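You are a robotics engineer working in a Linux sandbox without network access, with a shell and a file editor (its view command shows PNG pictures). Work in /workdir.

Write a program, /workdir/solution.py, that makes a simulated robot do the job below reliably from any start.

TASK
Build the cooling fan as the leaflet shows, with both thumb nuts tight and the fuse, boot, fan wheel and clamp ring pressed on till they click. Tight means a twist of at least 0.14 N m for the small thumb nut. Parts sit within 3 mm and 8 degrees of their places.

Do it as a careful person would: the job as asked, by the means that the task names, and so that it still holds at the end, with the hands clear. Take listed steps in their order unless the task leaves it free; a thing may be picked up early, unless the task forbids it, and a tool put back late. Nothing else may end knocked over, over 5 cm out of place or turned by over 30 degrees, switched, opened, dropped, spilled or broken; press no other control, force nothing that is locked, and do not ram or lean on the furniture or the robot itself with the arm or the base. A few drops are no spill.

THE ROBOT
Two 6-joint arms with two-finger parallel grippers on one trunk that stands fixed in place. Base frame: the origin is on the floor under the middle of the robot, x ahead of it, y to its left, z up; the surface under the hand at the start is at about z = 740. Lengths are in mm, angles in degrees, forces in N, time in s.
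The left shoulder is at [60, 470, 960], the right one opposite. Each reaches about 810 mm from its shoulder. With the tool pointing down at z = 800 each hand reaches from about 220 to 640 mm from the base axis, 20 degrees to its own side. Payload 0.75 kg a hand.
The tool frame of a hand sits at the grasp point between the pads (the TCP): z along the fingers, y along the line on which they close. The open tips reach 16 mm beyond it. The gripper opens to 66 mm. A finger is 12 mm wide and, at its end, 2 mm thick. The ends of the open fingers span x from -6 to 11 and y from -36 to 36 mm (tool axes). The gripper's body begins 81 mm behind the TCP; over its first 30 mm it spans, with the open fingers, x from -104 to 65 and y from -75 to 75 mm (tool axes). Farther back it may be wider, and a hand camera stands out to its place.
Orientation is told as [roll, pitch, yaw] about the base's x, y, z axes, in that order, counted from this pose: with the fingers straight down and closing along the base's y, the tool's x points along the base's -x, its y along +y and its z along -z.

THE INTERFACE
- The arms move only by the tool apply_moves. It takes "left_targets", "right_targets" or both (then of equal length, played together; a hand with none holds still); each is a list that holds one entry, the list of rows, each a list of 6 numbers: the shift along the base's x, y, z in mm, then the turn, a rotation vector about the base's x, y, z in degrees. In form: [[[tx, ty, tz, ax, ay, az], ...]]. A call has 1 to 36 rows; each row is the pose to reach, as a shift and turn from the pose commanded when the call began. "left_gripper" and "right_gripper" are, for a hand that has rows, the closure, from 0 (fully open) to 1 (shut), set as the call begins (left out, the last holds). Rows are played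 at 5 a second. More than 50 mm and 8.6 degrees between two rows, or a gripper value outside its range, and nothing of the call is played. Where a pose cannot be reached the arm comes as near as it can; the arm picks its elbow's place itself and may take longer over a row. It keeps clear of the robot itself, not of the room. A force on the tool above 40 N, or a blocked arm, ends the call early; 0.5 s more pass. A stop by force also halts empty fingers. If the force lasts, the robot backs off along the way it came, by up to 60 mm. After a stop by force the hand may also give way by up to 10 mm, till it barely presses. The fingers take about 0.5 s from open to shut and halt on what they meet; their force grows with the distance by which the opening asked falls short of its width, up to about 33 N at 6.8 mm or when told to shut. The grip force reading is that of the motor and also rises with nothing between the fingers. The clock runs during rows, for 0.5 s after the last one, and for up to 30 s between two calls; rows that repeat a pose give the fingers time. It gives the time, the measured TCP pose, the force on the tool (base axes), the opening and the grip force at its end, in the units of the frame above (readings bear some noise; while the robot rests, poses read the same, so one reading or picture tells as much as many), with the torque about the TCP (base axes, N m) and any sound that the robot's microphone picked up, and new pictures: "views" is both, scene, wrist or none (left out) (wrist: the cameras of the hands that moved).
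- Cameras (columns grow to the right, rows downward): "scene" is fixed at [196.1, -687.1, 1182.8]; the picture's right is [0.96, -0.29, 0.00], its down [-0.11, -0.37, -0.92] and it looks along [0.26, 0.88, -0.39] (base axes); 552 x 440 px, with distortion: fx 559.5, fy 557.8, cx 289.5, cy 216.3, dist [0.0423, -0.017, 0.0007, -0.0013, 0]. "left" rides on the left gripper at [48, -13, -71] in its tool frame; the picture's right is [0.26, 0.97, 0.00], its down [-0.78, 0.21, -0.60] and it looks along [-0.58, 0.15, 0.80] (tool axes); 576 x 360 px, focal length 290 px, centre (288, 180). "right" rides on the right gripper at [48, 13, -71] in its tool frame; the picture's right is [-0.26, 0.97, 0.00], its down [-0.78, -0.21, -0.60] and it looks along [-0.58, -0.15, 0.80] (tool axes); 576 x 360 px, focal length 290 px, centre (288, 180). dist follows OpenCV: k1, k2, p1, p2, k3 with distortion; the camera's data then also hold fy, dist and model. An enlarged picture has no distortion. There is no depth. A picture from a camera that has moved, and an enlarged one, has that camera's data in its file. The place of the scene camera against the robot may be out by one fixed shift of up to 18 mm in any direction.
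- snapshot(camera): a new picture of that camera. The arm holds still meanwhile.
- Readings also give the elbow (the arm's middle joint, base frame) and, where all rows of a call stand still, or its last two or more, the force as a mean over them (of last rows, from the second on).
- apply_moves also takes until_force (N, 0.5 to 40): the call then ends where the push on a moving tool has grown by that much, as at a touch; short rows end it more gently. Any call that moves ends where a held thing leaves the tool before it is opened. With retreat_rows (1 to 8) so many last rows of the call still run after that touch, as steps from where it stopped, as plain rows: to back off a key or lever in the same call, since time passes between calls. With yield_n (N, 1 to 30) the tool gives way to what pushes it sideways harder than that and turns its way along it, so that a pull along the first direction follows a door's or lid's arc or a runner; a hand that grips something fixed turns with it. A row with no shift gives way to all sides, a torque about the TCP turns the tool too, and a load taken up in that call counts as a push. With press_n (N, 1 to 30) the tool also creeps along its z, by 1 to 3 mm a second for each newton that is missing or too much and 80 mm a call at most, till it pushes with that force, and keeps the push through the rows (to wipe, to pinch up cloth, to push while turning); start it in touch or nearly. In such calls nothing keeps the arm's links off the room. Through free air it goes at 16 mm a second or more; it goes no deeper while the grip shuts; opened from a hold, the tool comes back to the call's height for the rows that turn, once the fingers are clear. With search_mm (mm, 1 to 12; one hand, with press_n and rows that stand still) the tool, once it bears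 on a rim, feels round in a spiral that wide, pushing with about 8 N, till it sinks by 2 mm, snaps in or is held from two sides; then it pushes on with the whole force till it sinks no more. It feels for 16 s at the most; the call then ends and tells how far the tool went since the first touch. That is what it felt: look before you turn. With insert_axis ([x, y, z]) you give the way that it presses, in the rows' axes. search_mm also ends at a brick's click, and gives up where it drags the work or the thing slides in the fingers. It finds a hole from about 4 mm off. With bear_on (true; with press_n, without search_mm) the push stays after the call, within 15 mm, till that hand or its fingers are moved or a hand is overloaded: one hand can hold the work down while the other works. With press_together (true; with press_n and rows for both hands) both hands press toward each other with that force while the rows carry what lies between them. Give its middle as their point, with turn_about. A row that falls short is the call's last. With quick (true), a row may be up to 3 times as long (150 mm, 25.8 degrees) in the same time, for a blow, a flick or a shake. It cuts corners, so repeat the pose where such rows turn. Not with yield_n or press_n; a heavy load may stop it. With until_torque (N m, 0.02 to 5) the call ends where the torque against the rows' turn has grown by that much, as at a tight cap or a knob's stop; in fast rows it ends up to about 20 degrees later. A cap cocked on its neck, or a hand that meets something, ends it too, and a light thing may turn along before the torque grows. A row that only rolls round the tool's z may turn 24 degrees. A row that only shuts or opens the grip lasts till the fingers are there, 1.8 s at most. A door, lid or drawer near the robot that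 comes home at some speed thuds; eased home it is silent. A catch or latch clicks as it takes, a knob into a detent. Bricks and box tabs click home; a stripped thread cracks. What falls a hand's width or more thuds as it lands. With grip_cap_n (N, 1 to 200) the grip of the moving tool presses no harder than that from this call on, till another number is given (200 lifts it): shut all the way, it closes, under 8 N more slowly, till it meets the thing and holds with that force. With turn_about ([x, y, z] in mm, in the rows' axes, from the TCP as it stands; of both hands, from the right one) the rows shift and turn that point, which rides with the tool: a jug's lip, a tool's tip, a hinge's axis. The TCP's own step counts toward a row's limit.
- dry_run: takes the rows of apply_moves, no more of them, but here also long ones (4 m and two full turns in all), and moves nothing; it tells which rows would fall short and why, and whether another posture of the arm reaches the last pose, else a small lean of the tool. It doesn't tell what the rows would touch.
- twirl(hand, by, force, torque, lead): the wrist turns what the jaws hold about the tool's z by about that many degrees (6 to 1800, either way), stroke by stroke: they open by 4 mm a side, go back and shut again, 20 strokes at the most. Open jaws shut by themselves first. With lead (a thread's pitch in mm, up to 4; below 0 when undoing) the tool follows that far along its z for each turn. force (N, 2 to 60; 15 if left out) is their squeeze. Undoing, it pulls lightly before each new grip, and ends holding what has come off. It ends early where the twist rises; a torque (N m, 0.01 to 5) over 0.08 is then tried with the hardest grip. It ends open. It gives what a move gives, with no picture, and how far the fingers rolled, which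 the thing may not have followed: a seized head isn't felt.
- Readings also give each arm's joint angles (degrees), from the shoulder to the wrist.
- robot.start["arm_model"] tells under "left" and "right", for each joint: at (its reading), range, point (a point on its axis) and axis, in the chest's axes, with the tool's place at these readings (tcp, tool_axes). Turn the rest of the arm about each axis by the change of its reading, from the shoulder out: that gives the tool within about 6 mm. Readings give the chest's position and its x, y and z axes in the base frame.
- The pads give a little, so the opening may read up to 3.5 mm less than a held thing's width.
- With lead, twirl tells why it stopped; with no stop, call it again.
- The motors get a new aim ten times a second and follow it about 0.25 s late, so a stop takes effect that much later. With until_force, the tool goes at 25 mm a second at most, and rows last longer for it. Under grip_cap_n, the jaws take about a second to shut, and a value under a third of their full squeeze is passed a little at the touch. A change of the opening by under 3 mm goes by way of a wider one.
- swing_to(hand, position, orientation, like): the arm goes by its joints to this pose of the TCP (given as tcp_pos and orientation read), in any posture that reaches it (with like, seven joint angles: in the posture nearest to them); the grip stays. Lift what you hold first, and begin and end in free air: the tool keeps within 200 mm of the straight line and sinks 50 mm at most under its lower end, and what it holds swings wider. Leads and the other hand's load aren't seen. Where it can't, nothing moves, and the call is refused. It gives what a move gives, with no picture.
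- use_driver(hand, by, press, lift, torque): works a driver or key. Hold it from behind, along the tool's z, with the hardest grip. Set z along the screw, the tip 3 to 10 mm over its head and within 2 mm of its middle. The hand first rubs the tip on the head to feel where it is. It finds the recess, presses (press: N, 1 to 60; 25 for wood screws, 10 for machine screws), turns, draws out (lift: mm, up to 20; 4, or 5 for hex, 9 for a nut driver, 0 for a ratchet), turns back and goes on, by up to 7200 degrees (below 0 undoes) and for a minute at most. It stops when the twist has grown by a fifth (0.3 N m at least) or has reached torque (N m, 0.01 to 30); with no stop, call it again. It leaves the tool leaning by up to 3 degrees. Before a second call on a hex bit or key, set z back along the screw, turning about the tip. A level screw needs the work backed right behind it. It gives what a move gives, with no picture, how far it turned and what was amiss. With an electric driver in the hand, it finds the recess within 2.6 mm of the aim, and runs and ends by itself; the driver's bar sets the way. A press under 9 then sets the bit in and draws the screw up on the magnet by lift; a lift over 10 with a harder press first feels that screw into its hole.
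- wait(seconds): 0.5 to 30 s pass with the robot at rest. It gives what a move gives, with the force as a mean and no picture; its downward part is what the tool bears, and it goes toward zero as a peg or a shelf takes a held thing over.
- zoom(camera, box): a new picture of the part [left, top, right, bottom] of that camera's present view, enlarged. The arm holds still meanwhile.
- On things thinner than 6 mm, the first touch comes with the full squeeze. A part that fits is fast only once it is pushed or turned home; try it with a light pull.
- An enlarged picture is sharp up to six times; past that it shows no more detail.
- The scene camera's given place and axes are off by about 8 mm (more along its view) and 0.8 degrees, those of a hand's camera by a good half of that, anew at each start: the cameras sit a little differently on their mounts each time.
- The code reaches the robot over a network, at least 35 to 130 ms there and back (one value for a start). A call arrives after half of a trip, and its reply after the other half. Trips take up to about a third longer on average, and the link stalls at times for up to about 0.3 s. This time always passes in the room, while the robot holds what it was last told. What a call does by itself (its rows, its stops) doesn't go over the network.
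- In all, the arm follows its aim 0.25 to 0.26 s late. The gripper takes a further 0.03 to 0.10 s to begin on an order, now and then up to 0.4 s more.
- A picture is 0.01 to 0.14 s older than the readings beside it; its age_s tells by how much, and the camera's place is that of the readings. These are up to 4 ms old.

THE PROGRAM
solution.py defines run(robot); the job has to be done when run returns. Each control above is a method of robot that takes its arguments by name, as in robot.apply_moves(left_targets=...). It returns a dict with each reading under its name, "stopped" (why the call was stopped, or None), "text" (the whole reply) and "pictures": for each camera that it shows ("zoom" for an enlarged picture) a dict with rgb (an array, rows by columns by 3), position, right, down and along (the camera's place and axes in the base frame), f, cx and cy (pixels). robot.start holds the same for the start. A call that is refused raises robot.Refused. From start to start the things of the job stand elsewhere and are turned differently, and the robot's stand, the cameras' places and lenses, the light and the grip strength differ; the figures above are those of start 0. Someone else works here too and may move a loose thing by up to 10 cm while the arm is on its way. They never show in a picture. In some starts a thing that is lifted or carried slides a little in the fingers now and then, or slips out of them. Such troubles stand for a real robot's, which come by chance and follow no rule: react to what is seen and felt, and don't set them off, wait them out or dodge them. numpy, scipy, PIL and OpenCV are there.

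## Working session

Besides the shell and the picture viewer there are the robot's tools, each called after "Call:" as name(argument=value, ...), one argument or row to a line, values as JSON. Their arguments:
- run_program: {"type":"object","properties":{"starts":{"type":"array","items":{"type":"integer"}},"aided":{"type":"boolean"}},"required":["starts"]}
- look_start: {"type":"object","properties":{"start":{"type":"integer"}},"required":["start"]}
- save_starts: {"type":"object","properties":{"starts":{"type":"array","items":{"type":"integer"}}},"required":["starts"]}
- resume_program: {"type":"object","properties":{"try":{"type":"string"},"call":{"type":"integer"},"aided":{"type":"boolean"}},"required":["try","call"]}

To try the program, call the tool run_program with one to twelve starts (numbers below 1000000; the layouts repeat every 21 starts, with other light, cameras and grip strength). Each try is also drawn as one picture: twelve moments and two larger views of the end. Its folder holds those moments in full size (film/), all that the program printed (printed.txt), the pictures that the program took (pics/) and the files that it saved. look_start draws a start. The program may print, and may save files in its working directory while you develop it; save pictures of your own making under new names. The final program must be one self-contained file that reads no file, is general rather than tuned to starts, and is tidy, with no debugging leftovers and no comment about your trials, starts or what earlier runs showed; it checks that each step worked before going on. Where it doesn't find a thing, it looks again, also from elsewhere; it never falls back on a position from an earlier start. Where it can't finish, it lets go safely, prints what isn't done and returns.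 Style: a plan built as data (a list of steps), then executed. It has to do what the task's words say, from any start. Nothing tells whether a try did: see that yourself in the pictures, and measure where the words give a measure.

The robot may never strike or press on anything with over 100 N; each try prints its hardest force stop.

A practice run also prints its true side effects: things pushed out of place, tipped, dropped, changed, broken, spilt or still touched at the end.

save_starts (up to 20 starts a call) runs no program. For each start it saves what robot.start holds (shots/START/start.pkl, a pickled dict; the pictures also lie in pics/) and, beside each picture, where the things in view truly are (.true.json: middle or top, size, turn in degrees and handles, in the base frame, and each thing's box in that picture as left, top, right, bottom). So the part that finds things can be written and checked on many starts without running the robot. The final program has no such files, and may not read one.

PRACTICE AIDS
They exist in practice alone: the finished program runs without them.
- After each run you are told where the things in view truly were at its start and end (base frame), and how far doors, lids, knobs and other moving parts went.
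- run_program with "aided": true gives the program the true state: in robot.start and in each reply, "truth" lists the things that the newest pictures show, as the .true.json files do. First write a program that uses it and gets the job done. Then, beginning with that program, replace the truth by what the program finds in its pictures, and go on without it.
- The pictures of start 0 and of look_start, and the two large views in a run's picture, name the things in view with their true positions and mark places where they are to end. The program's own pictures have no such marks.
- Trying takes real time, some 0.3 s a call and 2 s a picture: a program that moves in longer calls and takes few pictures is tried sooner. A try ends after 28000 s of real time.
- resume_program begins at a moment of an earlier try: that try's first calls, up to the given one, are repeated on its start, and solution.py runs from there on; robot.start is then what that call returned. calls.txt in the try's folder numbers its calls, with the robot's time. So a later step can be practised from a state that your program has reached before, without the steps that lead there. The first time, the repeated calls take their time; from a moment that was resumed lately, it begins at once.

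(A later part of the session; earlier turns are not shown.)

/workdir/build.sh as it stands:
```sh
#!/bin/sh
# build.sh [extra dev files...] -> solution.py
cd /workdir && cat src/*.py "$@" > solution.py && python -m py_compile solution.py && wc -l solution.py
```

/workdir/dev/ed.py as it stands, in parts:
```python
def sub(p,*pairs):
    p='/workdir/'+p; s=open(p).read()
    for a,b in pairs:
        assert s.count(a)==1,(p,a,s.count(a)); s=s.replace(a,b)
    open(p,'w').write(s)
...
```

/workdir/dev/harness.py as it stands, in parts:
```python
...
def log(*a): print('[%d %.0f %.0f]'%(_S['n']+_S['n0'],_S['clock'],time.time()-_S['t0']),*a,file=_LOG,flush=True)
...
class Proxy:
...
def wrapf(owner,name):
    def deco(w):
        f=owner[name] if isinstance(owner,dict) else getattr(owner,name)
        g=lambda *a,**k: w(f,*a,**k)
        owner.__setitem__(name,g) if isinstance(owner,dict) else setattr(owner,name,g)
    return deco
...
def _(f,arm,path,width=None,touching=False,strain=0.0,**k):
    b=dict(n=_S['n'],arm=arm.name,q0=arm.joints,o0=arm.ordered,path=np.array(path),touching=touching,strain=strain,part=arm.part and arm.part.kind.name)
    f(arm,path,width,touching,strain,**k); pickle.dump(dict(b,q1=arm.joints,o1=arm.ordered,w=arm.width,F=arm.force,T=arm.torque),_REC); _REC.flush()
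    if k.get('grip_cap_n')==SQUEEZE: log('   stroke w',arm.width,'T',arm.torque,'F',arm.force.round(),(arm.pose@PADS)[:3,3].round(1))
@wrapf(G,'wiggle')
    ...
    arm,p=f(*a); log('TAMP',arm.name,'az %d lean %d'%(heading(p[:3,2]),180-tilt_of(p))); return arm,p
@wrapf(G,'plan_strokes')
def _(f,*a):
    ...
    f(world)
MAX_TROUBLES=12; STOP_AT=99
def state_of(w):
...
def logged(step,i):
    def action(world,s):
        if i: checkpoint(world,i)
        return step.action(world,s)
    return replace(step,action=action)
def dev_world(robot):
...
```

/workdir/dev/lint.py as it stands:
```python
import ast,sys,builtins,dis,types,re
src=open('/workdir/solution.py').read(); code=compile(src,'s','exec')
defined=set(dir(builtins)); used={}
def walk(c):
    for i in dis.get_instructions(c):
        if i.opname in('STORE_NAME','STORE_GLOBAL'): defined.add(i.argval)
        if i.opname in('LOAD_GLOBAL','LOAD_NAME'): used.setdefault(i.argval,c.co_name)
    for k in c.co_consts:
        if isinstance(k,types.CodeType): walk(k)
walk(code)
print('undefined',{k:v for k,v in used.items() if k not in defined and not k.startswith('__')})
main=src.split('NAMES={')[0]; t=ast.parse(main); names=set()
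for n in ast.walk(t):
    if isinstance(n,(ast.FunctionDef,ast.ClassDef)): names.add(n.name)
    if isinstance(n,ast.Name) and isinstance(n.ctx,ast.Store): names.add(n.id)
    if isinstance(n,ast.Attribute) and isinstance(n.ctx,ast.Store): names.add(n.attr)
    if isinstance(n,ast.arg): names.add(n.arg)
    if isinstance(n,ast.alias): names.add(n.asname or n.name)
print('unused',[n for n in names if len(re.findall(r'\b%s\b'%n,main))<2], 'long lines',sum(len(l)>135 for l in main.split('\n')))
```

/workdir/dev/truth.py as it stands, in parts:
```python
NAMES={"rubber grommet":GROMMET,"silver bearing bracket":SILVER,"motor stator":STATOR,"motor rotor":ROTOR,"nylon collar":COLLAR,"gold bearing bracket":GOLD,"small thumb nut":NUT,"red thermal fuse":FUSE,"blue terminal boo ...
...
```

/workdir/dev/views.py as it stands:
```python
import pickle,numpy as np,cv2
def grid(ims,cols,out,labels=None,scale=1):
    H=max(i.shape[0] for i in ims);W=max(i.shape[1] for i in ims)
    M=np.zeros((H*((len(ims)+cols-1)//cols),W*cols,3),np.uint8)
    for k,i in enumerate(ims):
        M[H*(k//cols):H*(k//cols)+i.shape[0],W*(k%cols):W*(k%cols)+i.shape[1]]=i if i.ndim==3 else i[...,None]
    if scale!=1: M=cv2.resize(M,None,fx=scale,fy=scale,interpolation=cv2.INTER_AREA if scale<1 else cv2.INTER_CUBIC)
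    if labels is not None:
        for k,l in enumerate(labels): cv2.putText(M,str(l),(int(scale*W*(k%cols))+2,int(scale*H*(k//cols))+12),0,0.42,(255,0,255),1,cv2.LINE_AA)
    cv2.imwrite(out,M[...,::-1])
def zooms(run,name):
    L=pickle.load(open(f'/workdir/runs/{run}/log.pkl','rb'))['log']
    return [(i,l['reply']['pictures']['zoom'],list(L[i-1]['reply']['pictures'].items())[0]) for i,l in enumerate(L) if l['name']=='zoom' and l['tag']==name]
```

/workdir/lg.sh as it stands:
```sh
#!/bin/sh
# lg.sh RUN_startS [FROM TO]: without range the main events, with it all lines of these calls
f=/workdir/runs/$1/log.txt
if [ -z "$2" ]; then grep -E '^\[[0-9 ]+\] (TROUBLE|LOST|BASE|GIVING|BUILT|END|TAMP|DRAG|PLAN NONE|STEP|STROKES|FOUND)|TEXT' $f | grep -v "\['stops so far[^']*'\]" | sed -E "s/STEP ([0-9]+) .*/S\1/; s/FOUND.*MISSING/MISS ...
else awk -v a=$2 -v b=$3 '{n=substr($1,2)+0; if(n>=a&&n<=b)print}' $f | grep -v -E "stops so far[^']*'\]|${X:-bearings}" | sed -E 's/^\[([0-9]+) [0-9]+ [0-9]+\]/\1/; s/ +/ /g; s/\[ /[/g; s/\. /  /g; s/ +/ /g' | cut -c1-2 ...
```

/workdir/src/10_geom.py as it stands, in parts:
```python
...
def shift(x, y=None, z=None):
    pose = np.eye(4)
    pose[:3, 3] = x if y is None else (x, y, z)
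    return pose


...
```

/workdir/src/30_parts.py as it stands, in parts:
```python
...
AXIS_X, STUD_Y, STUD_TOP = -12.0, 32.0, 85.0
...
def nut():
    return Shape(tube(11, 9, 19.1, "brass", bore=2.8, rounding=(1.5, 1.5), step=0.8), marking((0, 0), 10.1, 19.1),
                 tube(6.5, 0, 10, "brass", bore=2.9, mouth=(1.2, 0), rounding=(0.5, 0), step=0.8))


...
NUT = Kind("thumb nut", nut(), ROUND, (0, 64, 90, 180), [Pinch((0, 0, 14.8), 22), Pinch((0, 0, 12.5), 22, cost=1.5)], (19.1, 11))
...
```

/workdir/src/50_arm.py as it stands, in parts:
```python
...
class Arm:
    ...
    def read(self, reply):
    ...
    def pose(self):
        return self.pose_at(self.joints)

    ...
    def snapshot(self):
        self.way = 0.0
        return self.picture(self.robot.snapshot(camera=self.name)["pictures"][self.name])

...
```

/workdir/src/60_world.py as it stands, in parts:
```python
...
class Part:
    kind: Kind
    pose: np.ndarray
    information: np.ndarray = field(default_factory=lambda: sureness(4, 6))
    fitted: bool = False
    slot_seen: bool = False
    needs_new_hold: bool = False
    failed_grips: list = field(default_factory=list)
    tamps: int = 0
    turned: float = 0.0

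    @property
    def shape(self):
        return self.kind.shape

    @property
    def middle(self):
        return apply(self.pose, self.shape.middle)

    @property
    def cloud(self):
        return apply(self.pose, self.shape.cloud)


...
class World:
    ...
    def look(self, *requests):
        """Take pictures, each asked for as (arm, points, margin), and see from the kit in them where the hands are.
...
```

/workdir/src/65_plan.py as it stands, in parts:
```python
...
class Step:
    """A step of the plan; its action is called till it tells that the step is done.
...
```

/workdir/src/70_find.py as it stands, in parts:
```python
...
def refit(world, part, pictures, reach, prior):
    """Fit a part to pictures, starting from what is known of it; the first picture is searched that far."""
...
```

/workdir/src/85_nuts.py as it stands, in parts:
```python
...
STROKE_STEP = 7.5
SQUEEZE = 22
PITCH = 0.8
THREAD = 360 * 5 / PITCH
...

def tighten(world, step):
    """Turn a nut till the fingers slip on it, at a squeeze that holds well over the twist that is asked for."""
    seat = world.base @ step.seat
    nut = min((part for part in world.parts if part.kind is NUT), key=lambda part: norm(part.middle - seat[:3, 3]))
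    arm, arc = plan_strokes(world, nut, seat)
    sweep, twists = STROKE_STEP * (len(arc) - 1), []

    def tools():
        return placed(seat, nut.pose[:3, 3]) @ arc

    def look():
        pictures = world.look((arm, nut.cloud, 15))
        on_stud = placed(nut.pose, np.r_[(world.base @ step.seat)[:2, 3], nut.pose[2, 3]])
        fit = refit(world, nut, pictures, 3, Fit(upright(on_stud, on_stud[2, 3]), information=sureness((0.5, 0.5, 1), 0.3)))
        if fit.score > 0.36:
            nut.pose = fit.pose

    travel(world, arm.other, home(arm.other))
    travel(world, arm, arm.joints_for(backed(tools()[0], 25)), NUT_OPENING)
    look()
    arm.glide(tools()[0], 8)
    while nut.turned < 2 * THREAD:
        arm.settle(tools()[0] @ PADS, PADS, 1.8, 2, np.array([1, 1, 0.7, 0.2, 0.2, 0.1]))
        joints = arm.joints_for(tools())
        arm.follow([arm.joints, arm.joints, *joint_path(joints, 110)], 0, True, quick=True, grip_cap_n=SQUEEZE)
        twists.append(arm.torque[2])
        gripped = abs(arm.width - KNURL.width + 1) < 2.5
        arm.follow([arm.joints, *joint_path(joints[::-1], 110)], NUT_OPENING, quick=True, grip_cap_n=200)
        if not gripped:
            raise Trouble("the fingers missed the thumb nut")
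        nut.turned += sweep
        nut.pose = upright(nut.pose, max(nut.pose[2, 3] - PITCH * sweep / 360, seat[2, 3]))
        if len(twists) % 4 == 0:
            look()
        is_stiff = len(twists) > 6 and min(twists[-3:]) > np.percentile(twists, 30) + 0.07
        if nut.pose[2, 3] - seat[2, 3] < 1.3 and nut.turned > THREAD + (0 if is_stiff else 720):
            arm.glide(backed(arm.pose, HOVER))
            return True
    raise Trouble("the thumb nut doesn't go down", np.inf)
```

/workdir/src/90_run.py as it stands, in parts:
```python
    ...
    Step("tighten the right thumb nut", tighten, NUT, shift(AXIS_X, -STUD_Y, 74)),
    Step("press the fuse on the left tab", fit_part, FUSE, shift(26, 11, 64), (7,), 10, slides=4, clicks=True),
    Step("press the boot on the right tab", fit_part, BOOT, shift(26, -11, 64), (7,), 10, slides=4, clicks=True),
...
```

```bash
cd /workdir; ls runs/034_start4 | head -20; ls runs/026_start7 | head; grep -E "stroke|T " runs/026_start7/log.txt | cut -c1-150 | head -40
```

```text
calls.txt
film
film.png
log.txt
o
pics
printed.txt
rec.pkl
solution.py
survey138.pkl
calls.txt
film
film.png
log.txt
pics
printed.txt
rec.pkl
solution.py
[2 732 382] at F [-5.9  8.4  1. ] T [-0.1   0.02 -0.04] lag [-0.2  -0.37 -1.13  0.37  0.35 -0.  ] 28.8 0.2 [-166.0, -178.0]
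[4 734 385]  step F [ 7.5 -8.1  1. ] T [0.07 0.12 0.08] lag [ 0.18 -2.13  0.24 -0.61 -0.36  0.73] 20.5 23.3 [-173.0, -178.0]
[5 734 387]  step F [ 11.9 -12.9  -2.6] T [0.14 0.06 0.01] lag [ 0.18 -2.25  0.01 -0.6   0.15  0.55] 20.5 24.1 [179.0, -178.0]
[6 735 390]  step F [ 12.7 -11.6  -2.7] T [ 0.14 -0.01  0.03] lag [ 0.09 -2.16 -0.29 -0.34  0.63  0.15] 20.5 24.2 [171.0, -178.0]
[7 736 392]  step F [ 12.1 -11.8  -3.2] T [ 0.07 -0.1   0.04] lag [ 0.03 -2.2  -0.31  0.05  0.56 -0.23] 20.5 23.8 [164.0, -178.0]
[8 737 394]  step F [ 12.  -11.4  -3.3] T [0.11 0.05 0.04] lag [ 0.13 -2.22 -0.32 -0.26  0.59  0.52] 20.5 23.7 [157.0, -178.0]
[9 738 397]  step F [  0.9  -1.1 -11.5] T [-0.11 -0.2   0.03] lag [ 0.15 -1.96 -1.25 -0.07  0.28  0.03] 20.7 23.9 [149.0, -178.0]
[10 738 399]  step F [-8.9  5.8 -0.3] T [ 0.03 -0.17  0.06] lag [ 0.12 -0.35 -1.42  0.08  0.21 -0.36] 20.5 24.0 [141.0, -178.0]
[11 739 400]  step F [-9.7  7.5  1.5] T [-0.01 -0.25  0.05] lag [ 0.16 -0.38 -1.05 -0.16 -0.11  0.1 ] 20.5 23.9 [134.0, -178.0]
[12 740 402]  step F [-8.8  6.5  1.8] T [-0.1  -0.17  0.05] lag [ 0.17 -0.24 -1.17 -0.05  0.16 -0.01] 20.5 23.7 [126.0, -178.0]
[13 741 404]  step F [-10.8   7.3   3. ] T [ 0.07 -0.21  0.09] lag [ 0.17 -0.15 -1.26 -0.07  0.16  0.11] 20.5 23.6 [119.0, -178.0]
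[14 742 405]  step F [-11.9   7.4   3.2] T [-0.01 -0.19  0.08] lag [ 0.17 -0.16 -1.11 -0.07 -0.07 -0.  ] 20.5 24.0 [112.0, -178.0]
[15 742 407]  step F [-10.6   7.3   3.2] T [ 0.05 -0.15  0.14] lag [ 0.16  0.02 -1.41  0.13  0.33  0.15] 20.5 23.9 [104.0, -178.0]
[18 745 409] open F [-8.2  5.4  1.3] T [-0.1  -0.03  0.03] lag [ 0.13 -0.35 -1.14  0.06  0.15 -0.06] 28.6 0.1 [104.0, -178.0]
[19 747 410] at F [-7.1  8.7 -0.3] T [-0.1   0.03 -0.07] lag [-0.16 -0.13 -1.59  0.21  0.71 -0.24] 28.6 0.0 [104.0, -178.0]
[21 749 413]  step F [ 4.9 -6.   3.2] T [0.26 0.06 0.14] lag [ 0.17 -1.73 -0.33 -0.55 -0.3   0.97] 20.5 24.1 [98.0, -178.0]
[22 750 415]  step F [ 6.9 -7.7  0.5] T [ 0.24 -0.03  0.24] lag [ 0.1  -1.74 -0.45 -0.15  0.1   0.95] 20.7 24.1 [91.0, -178.0]
[23 750 416]  step F [ 6.1 -8.1  0.7] T [0.16 0.03 0.27] lag [ 0.14 -1.86 -0.24 -0.28 -0.1   1.55] 20.7 23.6 [85.0, -178.0]
[24 751 418]  step F [ 8.6 -8.6 -1.1] T [0.18 0.01 0.3 ] lag [ 0.19 -1.84 -0.59 -0.62  0.41  2.1 ] 20.7 23.6 [79.0, -178.0]
[25 752 419]  step F [ 7.8 -8.5  0.2] T [0.18 0.06 0.22] lag [ 0.18 -1.97 -0.26 -0.35 -0.04  1.3 ] 20.9 24.1 [77.0, -178.0]
[26 753 421]  step F [ 7.8 -7.4 -0.5] T [0.13 0.01 0.11] lag [ 0.22 -1.92 -0.54 -0.34  0.39  0.84] 20.9 24.2 [77.0, -178.0]
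[27 754 422]  step F [-9.3  5.8  1.2] T [ 0.01 -0.17  0.07] lag [ 0.09 -0.15 -1.62  0.21  0.57 -0.21] 20.7 24.2 [77.0, -178.0]
[28 754 424]  step F [-3.6  3.   1.9] T [0.21 0.18 0.11] lag [ 0.12 -0.44 -0.86  0.17 -0.14  0.83] 20.7 24.3 [77.0, -178.0]
[29 755 425]  step F [-7.4  5.1  1.6] T [ 0.03 -0.16  0.22] lag [ 0.14 -0.19 -1.38  0.35  0.51  0.54] 20.9 23.6 [76.0, -178.0]
[30 756 427]  step F [-8.8  5.1  1.5] T [ 0.01 -0.13  0.18] lag [ 0.15 -0.09 -1.59  0.25  0.59  0.41] 20.9 24.2 [76.0, -178.0]
[31 757 428]  step F [-10.    5.8   1.2] T [ 0.04 -0.13  0.06] lag [ 0.22 -0.28 -1.14 -0.09  0.19  0.27] 20.7 24.4 [76.0, -178.0]
[32 758 430]  step F [-8.5  5.   1.2] T [ 0.01 -0.12  0.27] lag [ 0.22 -0.08 -1.61  0.05  0.6   0.78] 20.7 23.8 [76.0, -178.0]
[35 760 432] open F [-10.6   7.1   1.5] T [-0.13 -0.05  0.08] lag [ 0.06 -0.33 -1.12 -0.05  0.12 -0.52] 28.6 0.0 [76.0, -178.0]
[36 762 433] at F [-6.9  8.4  1.3] T [-0.08 -0.01 -0.05] lag [-0.08 -0.04 -1.85  0.06  0.8   0.18] 28.6 0.1 [76.0, -178.0]
[38 767 441] turn F [-10.7   6.1   1. ] T [-0.04 -0.08  0.23] lag [ 0.27 -0.31 -1.34 -0.04  0.37  1.17] 20.7 24.9 [75.0, -178.0]
[39 768 443] wait F [-9.3  5.2  0.9] T [-0.02  0.05  0.19] lag [ 0.28 -0.25 -1.45 -0.06  0.47  1.07] 20.5 24.1 [75.0, -178.0]
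[42 770 445] open F [-9.5  6.2  0.7] T [-0.09 -0.06  0.01] lag [ 0.1  -0.44 -1.08 -0.    0.24 -0.24] 28.6 0.0 [75.0, -178.0]
[43 772 446] at F [-7.8  8.5  0.5] T [-0.11 -0.01 -0.03] lag [-0.14  0.06 -2.02  0.27  0.95 -0.19] 28.6 0.0 [75.0, -178.0]
[45 776 451] turn F [-10.3   5.1  -0.2] T [ 0.   -0.16  0.22] lag [ 0.22 -0.38 -1.1   0.08  0.18  0.59] 20.7 23.6 [74.0, -178.0]
[46 777 453] wait F [-9.1  5.6  0.1] T [-0.03 -0.05  0.15] lag [ 0.2  -0.49 -0.88  0.11 -0.01  0.43] 20.5 23.6 [74.0, -178.0]
[49 779 455] open F [ 5.2 -3.5 -0.3] T [ 0.05  0.1  -0.05] lag [ 0.04 -0.6  -1.25  0.1   0.46 -0.68] 28.6 0.0 [74.0, -178.0]
[50 781 456] at F [-6.3  8.5  0.4] T [-0.09  0.   -0.02] lag [-0.05  0.05 -2.05  0.11  0.92 -0.1 ] 28.6 0.0 [74.0, -178.0]
[52 784 461] turn F [-9.7  4.9 -0.2] T [-0.05 -0.14  0.24] lag [ 0.41 -0.18 -1.52 -0.14  0.67  1.07] 20.7 24.3 [74.0, -178.0]
[53 786 463] wait F [-8.1  4.9  0.9] T [-0.01 -0.07  0.16] lag [ 0.4  -0.24 -1.41 -0.12  0.57  0.99] 20.5 24.3 [74.0, -178.0]
[56 788 465] open F [-10.1   6.2  -0.3] T [-0.14 -0.08  0.05] lag [-0.08 -0.49 -0.84 -0.05 -0.09 -0.28] 28.6 0.1 [74.0, -178.0]
```

```bash
cd /workdir; python - <<'EOF'
exec(open('/workdir/dev/ed.py').read())
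sub('src/85_nuts.py',('SQUEEZE = 22\n',''),
('''


def tighten(world, step):
    """Turn a nut till the fingers slip on it, at a squeeze that holds well over the twist that is asked for."""''','''

def tighten(world, step):
    """Turn a nut till it is seen to be down and felt to be stiff. The fingers slip on it well over the twist that is asked for."""'''),
('''    sweep, twists = STROKE_STEP * (len(arc) - 1), []
''','''    sweep = STROKE_STEP * (len(arc) - 1)
'''),
('''    while nut.turned < 2 * THREAD:
''','''    for stroke in range(1, int(2 * THREAD / sweep)):
'''),
('''0, True, quick=True, grip_cap_n=SQUEEZE)
        twists.append(arm.torque[2])''','''0, True, quick=True)
        nut.twists.append(arm.torque[2])'''),
('NUT_OPENING, quick=True, grip_cap_n=200)','NUT_OPENING, quick=True)'),
('''        if len(twists) % 4 == 0:
            look()
        is_stiff = len(twists) > 6 and min(twists[-3:]) > np.percentile(twists, 30) + 0.07
        if nut.pose[2, 3] - seat[2, 3] < 1.3 and nut.turned > THREAD + (0 if is_stiff else 720):''',
'''        if stroke % 4 == 0:
            look()
        is_stiff = min(nut.twists[-2:]) > np.percentile(nut.twists, 30) + 0.1
        if stroke > 1 and nut.pose[2, 3] - seat[2, 3] < 1.3 and nut.turned > THREAD + (0 if is_stiff else 720):'''))
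sub('src/60_world.py',('''    turned: float = 0.0
''','''    turned: float = 0.0
    twists: list = field(default_factory=list)
'''))
sub('src/90_run.py',('''    Step("press the fuse''','''    Step("go over the left thumb nut again", tighten, NUT, shift(AXIS_X, STUD_Y, 74)),
    Step("press the fuse'''))
sub('dev/harness.py',("if k.get('grip_cap_n')==SQUEEZE:","if k.get('quick') and width==0:"),
("MAX_TROUBLES=12","MAX_TROUBLES=8"),
('''@wrapf(G,'plan_strokes')''','''def nut_yaws(world):
    r=world.robot.snapshot(camera='scene'); log('NUTS',[(round(t['centre'][1]),t['turn'],t['foot_top_z'][0]) for t in r.get('truth') or [] if NAMES.get(t['name']) is NUT])
@wrapf(G,'plan_strokes')'''),
('''        return step.action(world,s)
''','''        r=step.action(world,s)
        if step.action is tighten: nut_yaws(world)
        return r
'''))
sub('lg.sh',('TAMP|','TAMP|NUTS|'))
EOF
cat dev/truth.py | head -30; python -c "
import json;print(json.load(open('/workdir/shots/0/pics/'+[f for f in __import__('os').listdir('/workdir/shots/0/pics') if 'true' in f][0])))" | cut -c1-500
```

```text
NAMES={"rubber grommet":GROMMET,"silver bearing bracket":SILVER,"motor stator":STATOR,"motor rotor":ROTOR,"nylon collar":COLLAR,"gold bearing bracket":GOLD,"small thumb nut":NUT,"red thermal fuse":FUSE,"blue terminal boot":BOOT,"fan wheel":WHEEL,"clamp ring":RING}
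def true_kit(T):
    F=[t for t in T if t['name']=='fan bracket'][0]['centre']; return shift(F[0],F[1],752)
def true_parts(T):
    K=inv(true_kit(T)); out=[]
    for t in T:
        k=NAMES.get(t['name'])
        if not k: continue
        yaw=t['yaw']+(90 if k in(SILVER,GOLD,STATOR,FUSE,BOOT) else 0); tilt=t['tilt'] if t['tilt']>50 or k is STATOR else 0
        out.append(Part(k,K@shift(t['centre'])@turn(0,0,yaw)@turn(0,min(tilt,15) if k is STATOR else tilt,0)@shift(-k.shape.middle)))
    return out
{'time_s': 0.0, 'things': [{'name': 'rubber grommet', 'centre': [341.0, 375.0, 745.0], 'size': [16.0, 15.0, 10.0], 'yaw': -12.0, 'tilt': 0, 'foot_top_z': [740.0, 750.0], 'box': [209, 198, 218, 205]}, {'name': 'rubber grommet', 'centre': [273.0, 372.0, 745.0], 'size': [16.0, 15.0, 10.0], 'yaw': -56.0, 'tilt': 0, 'foot_top_z': [740.0, 750.0], 'box': [175, 202, 183, 209]}, {'name': 'silver bearing bracket', 'centre': [404.0, 267.0, 758.0], 'size': [79.0, 19.0, 12.0], 'yaw': -134.0, 'tilt': 0, 'foot
```

```bash
cd /workdir; sed -i "s/t\['turn'\]/t['yaw']/" dev/harness.py; ./build.sh dev/truth.py dev/harness.py; python dev/lint.py; rm -f /tmp/abort
```

```text
2744 solution.py
undefined {}
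unused [] long lines 3
```

Call:
run_program(
  starts=[7,9],
  aided=true,
)

```text
start 7: the program ran to its end; ended at 1229 s after 967 calls; force stops 1, the hardest at 41 N; side effects: none; picture: runs/035_start7/film.png
truly, at the start (base frame, mm): rubber grommet middle [442.0, 192.0, 757.0], turned 92.0 degrees; rubber grommet middle [485.0, 141.0, 757.0], turned 31.0 degrees; silver bearing bracket middle [605.0, 312.0, 754.0], turned 108.0 degrees; motor stator middle [399.0, 78.0, 762.0], turned 74.0 degrees; motor rotor middle [606.0, 220.0, 793.0], turned 97.0 degrees; nylon collar middle [333.0, -55.0, 744.0], turned -137.0 degrees; gold bearing bracket middle [436.0, -190.0, 762.0], turned 88.0 degrees; small thumb nut middle [507.0, -265.0, 761.0], turned 131.0 degrees; small thumb nut middle [477.0, -135.0, 761.0], turned -178.0 degrees; red thermal fuse middle [434.0, -267.0, 760.0], turned -176.0 degrees; blue terminal boot middle [579.0, -90.0, 760.0], turned -24.0 degrees; fan wheel middle [645.0, -252.0, 772.0], turned -126.0 degrees; clamp ring middle [320.0, 14.0, 744.0], turned 105.0 degrees; fan bracket middle [562.0, 10.0, 794.0], turned -90.0 degrees; fan job board middle [555.0, 10.0, 752.0], turned -90.0 degrees
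truly, at the end (base frame, mm): rubber grommet middle [559.0, -27.0, 775.0], turned -159.0 degrees; rubber grommet middle [563.0, 37.0, 775.0], turned -7.0 degrees; silver bearing bracket middle [561.0, 5.0, 786.0], turned 87.0 degrees; motor stator middle [578.0, 4.0, 803.0], turned -93.0 degrees; motor rotor middle [561.0, 5.0, 823.0], turned 78.0 degrees; nylon collar middle [561.0, 4.0, 813.0], turned -148.0 degrees; gold bearing bracket middle [561.0, 5.0, 818.0], turned 87.0 degrees; small thumb nut middle [559.0, -27.0, 835.0], turned 86.0 degrees; small thumb nut middle [563.0, 37.0, 835.0], turned 45.0 degrees; red thermal fuse middle [437.0, -268.0, 760.0], turned -176.0 degrees; blue terminal boot middle [582.0, -91.0, 760.0], turned -23.0 degrees; fan wheel middle [647.0, -254.0, 772.0], turned -127.0 degrees; clamp ring middle [320.0, 14.0, 744.0], turned 105.0 degrees; fan bracket middle [573.0, 4.0, 794.0], turned -93.0 degrees; fan job board middle [558.0, 8.0, 752.0], turned -90.0 degrees; fan leaflet middle [816.0, 94.0, 873.0], turned -89.0 degrees
aborted at go over the left thumb nut again

start 9: the program ran to its end; ended at 1487 s after 1215 calls; force stops 0; side effects: none; picture: runs/035_start9/film.png
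truly, at the start (base frame, mm): rubber grommet middle [482.0, 81.0, 757.0], turned 100.0 degrees; rubber grommet middle [672.0, 180.0, 757.0], turned -156.0 degrees; silver bearing bracket middle [529.0, 294.0, 746.0], turned -104.0 degrees; motor stator middle [371.0, 245.0, 758.0], turned -18.0 degrees; motor rotor middle [390.0, 150.0, 781.0], turned -38.0 degrees; nylon collar middle [555.0, 134.0, 756.0], turned -74.0 degrees; gold bearing bracket middle [394.0, -330.0, 749.0], turned -107.0 degrees; small thumb nut middle [458.0, -378.0, 749.0], turned -140.0 degrees; small thumb nut middle [515.0, -328.0, 751.0], turned 56.0 degrees; red thermal fuse middle [447.0, -328.0, 748.0], turned 2.0 degrees; blue terminal boot middle [416.0, -252.0, 760.0], turned 104.0 degrees; fan wheel middle [629.0, -311.0, 772.0], turned -115.0 degrees; clamp ring middle [449.0, 90.0, 756.0], turned 80.0 degrees; fan bracket middle [562.0, -40.0, 794.0], turned -90.0 degrees; fan job board middle [555.0, -40.0, 752.0], turned -90.0 degrees
truly, at the end (base frame, mm): rubber grommet middle [531.0, 10.0, 775.0], turned 170.0 degrees; rubber grommet middle [534.0, -54.0, 775.0], turned 171.0 degrees; silver bearing bracket middle [532.0, -22.0, 786.0], turned -88.0 degrees; motor stator middle [549.0, -21.0, 803.0], turned -87.0 degrees; motor rotor middle [532.0, -22.0, 823.0], turned -120.0 degrees; nylon collar middle [532.0, -22.0, 813.0], turned -99.0 degrees; gold bearing bracket middle [532.0, -22.0, 818.0], turned 93.0 degrees; small thumb nut middle [534.0, -54.0, 835.0], turned -88.0 degrees; small thumb nut middle [531.0, 10.0, 835.0], turned 145.0 degrees; red thermal fuse middle [569.0, -9.0, 825.0], turned -85.0 degrees; blue terminal boot middle [570.0, -30.0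, 824.0], turned 91.0 degrees; fan wheel middle [532.0, -22.0, 863.0], turned -76.0 degrees; clamp ring middle [532.0, -22.0, 879.0], turned 40.0 degrees
truly, parts that move: second window handle turns from 0 (shut) to 90 (open) degrees: 0 at the start, 0 to 0 on the way, 0 at the end
built
```

```bash
cd /workdir; ./lg.sh 035_start7; ./lg.sh 035_start9; cat > tw.sh <<'EOF'
grep -E "STROKES|stroke w|refit.*thumb" runs/$1/log.txt | awk '/STROKES/{on=1; print ""; printf "%s %s %s: ",$5,$6,$10} /stroke w/{gsub(/[\[\]]/," "); printf "%d ", $10*100} /refit/{gsub(/[\[\]]/," "); if(on && $16>70 && $16<80) printf "(z%s) ", $16}'; echo
EOF
sh tw.sh 035_start7; sh tw.sh 035_start9
```

```text
0 S0|23 S1|128 MISSING []|152 BASE MOVED [3.6 1.7 0. ] tilt 0 [0. 0.] yaw -0.4|180 BASE MOVED [ 0.9 -1.   0. ] tilt 0 [0. 0.] yaw 0.6|180 TAMP left az -39 lean 25|185 BASE MOVED [ 3.5 -0.7  0. ] tilt 0 [0. 0.] yaw -0.1|185 S2|239 S3|263 BASE MOVED [-1.3 -0.6  0. ] tilt 0 [0. 0.] yaw 0.9|294 BASE MOVED [ 1.2 -0.6  0. ] tilt 0 [0. 0.] yaw -0.2|294 S4|295 DRAG over 17 None [0. 0. 0.] base [ 1.2 -0.6] -0.2|295 S5|353 BASE MOVED [ 3.3 -0.3  0. ] tilt 0 [0. 0.] yaw -0.2|382 BASE MOVED [ 1.1 -0.1  0. ] tilt 0 [0. 0.] yaw 0.4|382 S6|434 S7|487 S8|550 S9|598 BASE MOVED [-1.   2.5  0. ] tilt 0 [0. 0.] yaw -0.0|598 TAMP left az -39 lean 25|606 BASE MOVED [-1.1 -2.3  0. ] tilt 0 [0. 0.] yaw -0.3|606 BASE MOVED [ 2.3 -1.6  0. ] tilt 0 [0. 0.] yaw 0.8|622 S10|623 STROKES left 13 az 0..-90 lean 30|651 BASE MOVED [1.9 0.5 0. ] tilt 0 [0. 0.] yaw 0.5|701 NUTS [(-265, 131.0, 752.0), (42, 52.0, 826.0)]|701 S11|726 BASE MOVED [-0.1  0.5  0. ] tilt 0 [0. 0.] yaw -0.2|753 BASE MOVED [3.6 1.  0. ] tilt 0 [0. 0.] yaw -0.1|753 S12|754 STROKES right 12 az 82..0 lean 35|771 BASE MOVED [ 2.4 -2.9  0. ] tilt 0 [0. 0.]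 yaw 0.9|844 NUTS [(-21, 89.0, 826.0), (43, 52.0, 826.0)]|844 S13|845 STROKES left 13 az 0..-90 lean 30|850 BASE MOVED [-3.2 -2.8  0. ] tilt 0 [0. 0.] yaw 0.7|853 ['stopped in row 2 (left hand): the force on the tool passed its limit at 41 N (the readings are from after the stop); the commanded pose is now t|853 ('the left arm was stopped: stopped in row 2 (left hand): the force on the tool passed its limit at 41 N (the readings are from after the stop); t|859 STROKES left 14 az 0..-97 lean 30|864 BASE MOVED [ 3.5 -2.9  0. ] tilt 0 [0. 0.] yaw 1.6|869 ['stopped in row 14 (left hand): the held thing left the tool; the commanded pose is now the measured one']|869 ('the left arm was stopped: stopped in row 14 (left hand): the held thing left the tool; the commanded pose is now the measured one') ['tighten', |874 STROKES left 13 az 0..-90 lean 25|886 ['stopped in row 11 (left hand): the held thing left the tool; the commanded pose is now the measured one']|886 ('the left arm was stopped: stopped in row 11 (left hand): the held thing left the tool; the commanded pose is now the measured one') ['tighten', |892 STROKES left 13 az 0..-90 lean 30|900 ['stopped in row 11 (left hand): the held thing left the tool; the commanded pose is now the measured one']|900 ('the left arm was stopped: stopped in row 11 (left hand): the held thing left the tool; the commanded pose is now the measured one') ['tighten', |906 STROKES left 13 az 0..-90 lean 30|911 BASE MOVED [ 7.6 -2.8  0. ] tilt 0 [0. 0.] yaw -1.3|913 ['stopped in row 7 (left hand): the held thing left the tool; the commanded pose is now the measured one']|913 ('the left arm was stopped: stopped in row 7 (left hand): the held thing left the tool; the commanded pose is now the measured one') ['tighten', '|918 STROKES left 12 az 0..-82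 lean 30|925 ['stopped in row 8 (left hand): the held thing left the tool; the commanded pose is now the measured one']|925 ('the left arm was stopped: stopped in row 8 (left hand): the held thing left the tool; the commanded pose is now the measured one') ['tighten', '|930 STROKES left 12 az 0..-82 lean 30|938 ('the fingers missed the thumb nut') ['tighten']|944 STROKES left 12 az 0..-82 lean 30|
0 S0|23 S1|128 MISSING []|184 S2|212 BASE MOVED [0.1 4.5 0. ] tilt 0 [0. 0.] yaw -0.5|242 S3|269 BASE MOVED [1.5 0.2 0. ] tilt 0 [0. 0.] yaw 0.1|303 S4|304 DRAG over 26 left [-20.  21.   0.] base [1.5 0.2] 0.1|317 BASE MOVED [-16.5  18.6   0. ] tilt 0 [0. 0.] yaw 3.7|318 DRAG over -1 None [0. 0. 0.] base [-16.5  18.6] 3.7|318 S5|402 S6|451 S7|475 BASE MOVED [-17.3  22.9   0. ] tilt 0 [0. 0.] yaw 3.7|505 BASE MOVED [-16.5  19.    0. ] tilt 0 [0. 0.] yaw 3.7|505 S8|519 ['stopped in row 1 (right hand): the held thing left the tool; the commanded pose is now the measured one']|519 ('the right arm was stopped: stopped in row 1 (right hand): the held thing left the tool; the commanded pose is now the measured one') ['fit_part'|532 ('the gold bracket lies otherwise than it seemed') ['fit_part', 'pick', 'grasp', 'look']|597 BASE MOVED [-12.9  19.6   0. ] tilt 0 [0. 0.] yaw 2.7|597 S9|621 BASE MOVED [-15.5  18.6   0. ] tilt 0 [0. 0.] yaw 3.5|643 S10|644 STROKES left 12 az -7..-90 lean 30|731 NUTS [(11, 148.0, 826.0)]|731 S11|777 BASE MOVED [-16.7  22.5   0. ] tilt 0 [0. 0.] yaw 3.8|777 S12|778 STROKES right 13 az 90..0 lean 25|795 BASE MOVED [-17.6  18.6   0. ] tilt 0 [0. 0.] yaw 3.6|857 NUTS [(-54, -88.0, 826.0), (10, 148.0, 826.0)]|857 S13|858 STROKES left 14 az 0..-97 lean 30|873 NUTS [(-54, -88.0, 826.0), (10, 145.0, 826.0)]|873 S14|960 ['heard: snap']|969 S15|1019 ['heard: snap']|1040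 S16|1085 ['heard: snap']|1098 BASE MOVED [-28.4  18.3   0. ] tilt 0 [0. 0.] yaw 3.6|1098 S17|1123 BASE MOVED [-18.6  21.2   0. ] tilt 0 [0. 0.] yaw 2.6|1155 BASE MOVED [-19.1  16.3   0. ] tilt 0 [0. 0.] yaw 2.5|1155 ('the clamp ring has slid in the fingers') ['fit_part', 'descend', 'make_sure']|1193 TAMP right az 40 lean 30|1206 ['heard: snap']|1213 BUILT|1215 END sim 1564 pic 186 cpu 145|

left 13 30: (z79.3) 10 7 7 8 (z78.3) 10 7 6 7 (z77.4) 7 9 7 6 (z76.2) 12 9 9 7 (z75.2) 7 7 11 6 (z74.4) 8 6 8 23 (z73.7) 30 31 (z79.1) (z79.) 
right 12 35: (z79.) 8 10 7 8 (z78.6) 10 9 11 11 (z77.8) 7 8 11 6 (z77.) -13 9 7 7 (z76.4) 8 10 5 8 (z75.5) 10 9 8 8 (z74.8) 4 27 16 26 (z74.3) 25 
left 13 30: (z78.5) 7 
left 14 30: (z76.3) 18 
left 13 25: (z75.3) 24 
left 13 30: (z77.6) 
left 13 30: (z76.) 
left 12 30: (z75.2) 
left 12 30: (z75.6) -10 
left 12 30: 7 
left 13 30: 6 

left 12 30: (z79.2) 9 13 9 13 (z78.5) 1 6 11 8 (z77.8) 8 11 8 8 (z77.7) 8 12 3 7 (z76.7) 9 9 3 7 (z75.9) 6 8 11 11 (z75.1) 7 13 28 28 (z74.9) (z79.) 
right 13 25: (z79.8) 8 9 3 6 (z79.3) 6 8 6 9 (z78.3) 10 7 10 10 (z77.) 2 7 9 9 (z76.1) 4 6 8 5 (z75.3) 7 5 6 27 (z74.5) 23 25 
left 14 30: (z74.4) 28 31 
```

View /workdir/runs/035_start9/film.png

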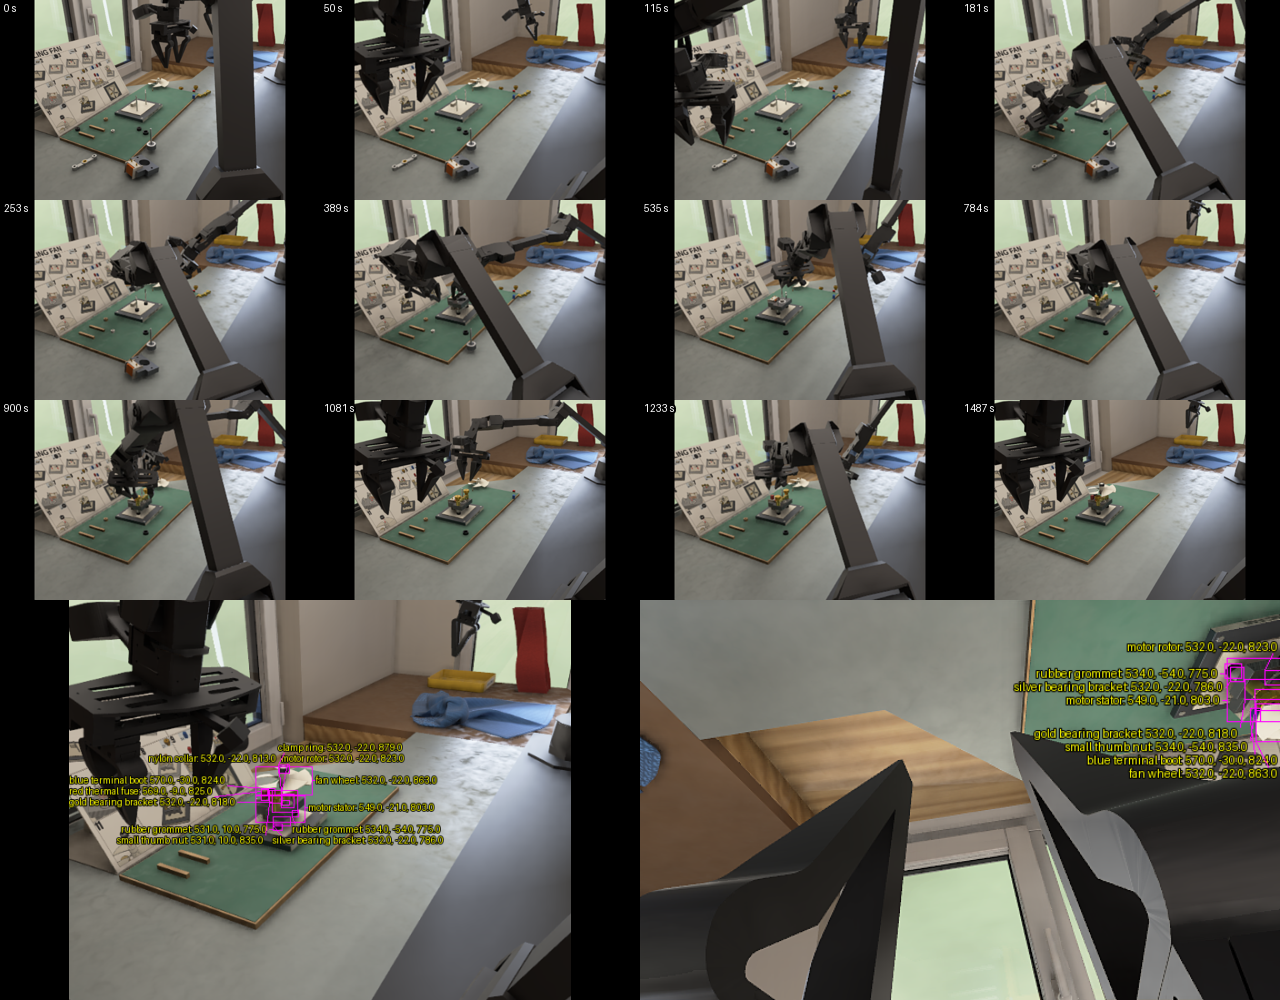

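```bash
cd /workdir; X=xxxx ./lg.sh 035_start7 845 869 | cut -c1-170; grep -n "^def " dev/lib.py; sed -n '/^def rawpic/,/^def /p;/^def loadfit/,/^def /p' dev/lib.py; cat ov.py
```

```text
845 CHECKPOINT 13
845 STROKES left 13 az 0..-90 lean 30
846 travel right [8 -25 118 0 70 0.] True
847 travel left [-49 53 45 26 62 -57.] True
850 bearings left 0.53 [12.66 -6.72 1.8 0.76 2.03 1.13]
850 BASE MOVED [-3.2 -2.8 0 ] tilt 0 [0 0.] yaw 0.7
850 bearings left 0.57 [10.16 -6.54 0.73 0.77 1.36 1.2 ]
850 refit o087 thumb nut sc 0.29 sh 0.97 gr -11.4 [-11.7 26 78.5] tilt 0 [0.2 -0.1] yaw -157.4 moved [4.2 -3.6 4.5 0.1 0.2 0 ] TRUE d[0 -7 5.] T0 z[74 93.]
851 glide [-19.4 29.6 101.8] miss [0 0.6 0.1 -0 -0.1 0 ] F [8 -10 -3.]
852 stroke w 0.0 T [-0.08 -0.07 0.07] F [-11 7 2.] [-20.5 32 89 ]
853 TEXT apply_moves ['stopped in row 2 (left hand): the force on the tool passed its limit at 41 N (the readings are from after the stop); the commanded pose is now the 
853 TROUBLE Stopped('the left arm was stopped: stopped in row 2 (left hand): the force on the tool passed its limit at 41 N (the readings are from after the stop); the co
855 grip 26.9 -> 26.6 0.1 moved [-0 0 -0.1 -0 -0.1 -0 ]
856 glide [-30.7 37.6 115.6] miss [3.6 0.3 7.5 -0.3 -1.1 0.1] F [7 -5 -4.]
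857 glide [-27 41.6 136.6] miss [3.9 -1 6.6 -0.3 -0.8 0 ] F [2 -1 -3.]
859 CHECKPOINT 13
859 STROKES left 14 az 0..-97 lean 30
860 travel right [8 -25 118 0 70 0.] True
861 travel left [-50 50 51 27 59 -58.] True
864 bearings left 0.55 [-3 -1.98 2.35 0.1 0.95 1.13]
864 BASE MOVED [3.5 -2.9 0 ] tilt 0 [0 0.] yaw 1.6
864 bearings left 0.60 [-3.18 -2.1 1.69 0.18 0.81 1.22]
864 refit o088 thumb nut sc 0.69 sh 1.00 gr -1.7 [-8.6 28.2 76.3] tilt 1 [0.9 -0.2] yaw -156.4 moved [1 -1.1 2.3 0.2 0.9 0 ] TRUE d[-0 -3 3.] T0 z[74 93.]
865 glide [-12.1 28.1 104.2] miss [2.7 -0.8 2.4 -0.4 -0.5 -0.1] F [0 -1 2.]
866 edge [-8.6 28.1 91.2] [-0.2 0.4 -0.1] p0 F [1 -2 1] 29.0
867 stroke w 20.9 T [0.02 -0.1 0.18] F [-7 4 0.] [-4 32.3 91.4]
869 TEXT apply_moves ['stopped in row 14 (left hand): the held thing left the tool; the commanded pose is now the measured one']
869 TROUBLE Stopped('the left arm was stopped: stopped in row 14 (left hand): the held thing left the tool; the commanded pose is now the measured one') ['carry_out', 'ac
9:def rawcam(raw):
12:def draw(pic,items,crop=None,up=1,gamma=1):
25:def fitparams(make,P,free,views,prior,rounds=4,slop=1.0,pri=3.0,verbose=True,anchored=False):
51:def runlog(run): return pickle.load(open(f'/workdir/runs/{run}/log.pkl','rb'))
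53:def truths(s):
65:def fakeworld(layout):
69:def unslim(d): return Picture(dict(rgb=d['rgb'],f=d['focal'],cx=d['centre'][0]+.5,cy=d['centre'][1]+.5),d['camera'])
70:def loadviews(f):
73:def defaults(f): return {k:v.default for k,v in _insp.signature(f).parameters.items()}
74:def loadsurvey(s):
80:def recs(run):
85:def unslim(d):
88:def world_of(st):
94:def loadfit(run,n):
99:def scatter(panels,cols=3,out='/tmp/a.png',W=420,H=300):
113:def lastrun(r):
119:def rawpic(run,call):
123:def ckpt(run,call):
128:def survey(run,n=None):
def loadfit(run,n):
    D=pickle.load(open(f'/workdir/runs/{run}/o/{n:03d}.pkl','rb')); w=world_of(D['state']); P=[unslim(d) for d in D['pics']]
    for p in P:
        a=min(w.arms,key=lambda a:norm((a.pose@a.mount)[:3,3]-p.eye)); p.screens=a.screens(p.camera); p.arm=a
    return w,(w.parts[D['part']] if D['part'] is not None else None),P,D
def scatter(panels,cols=3,out='/tmp/a.png',W=420,H=300):
def rawpic(run,call):
    d=f'/workdir/runs/{run}'; C=[int(l.split()[0]) for l in open(d+'/calls.txt') if l.split()[-1] in('zoom','snapshot')]
    F=sorted((f for f in glob.glob(d+'/pics/*.png') if int(os.path.basename(f).split('_')[0])>0),key=lambda f:int(os.path.basename(f).split('_')[0]))
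    f=F[C.index(call)-len(C)]; J=json.load(open(f[:-4]+'.json')); J['rgb']=cv2.imread(f)[...,::-1]; return J
def ckpt(run,call):
import sys,glob,cv2,numpy as np
sys.path.insert(0,'/workdir/dev')
from views import grid
run=glob.glob('/workdir/runs/'+sys.argv[1]+'*')[0]; ims=[];lab=[]
for n in sys.argv[2:]:
    f=glob.glob(f'{run}/pics/*{int(n[1:]):03d}_*.png')[0] if n[0]=='p' else glob.glob(f'{run}/o/{int(n):03d}_*.jpg')[0]
    im=cv2.imread(f)[...,::-1]
    for k in range(0,im.shape[1],576): ims.append(im[:,k:k+576]); lab.append(n)
grid(ims,min(3,len(ims)) if len(ims)<10 else 4,'/tmp/a.png',lab,.8 if len(ims)<10 else .62)
```

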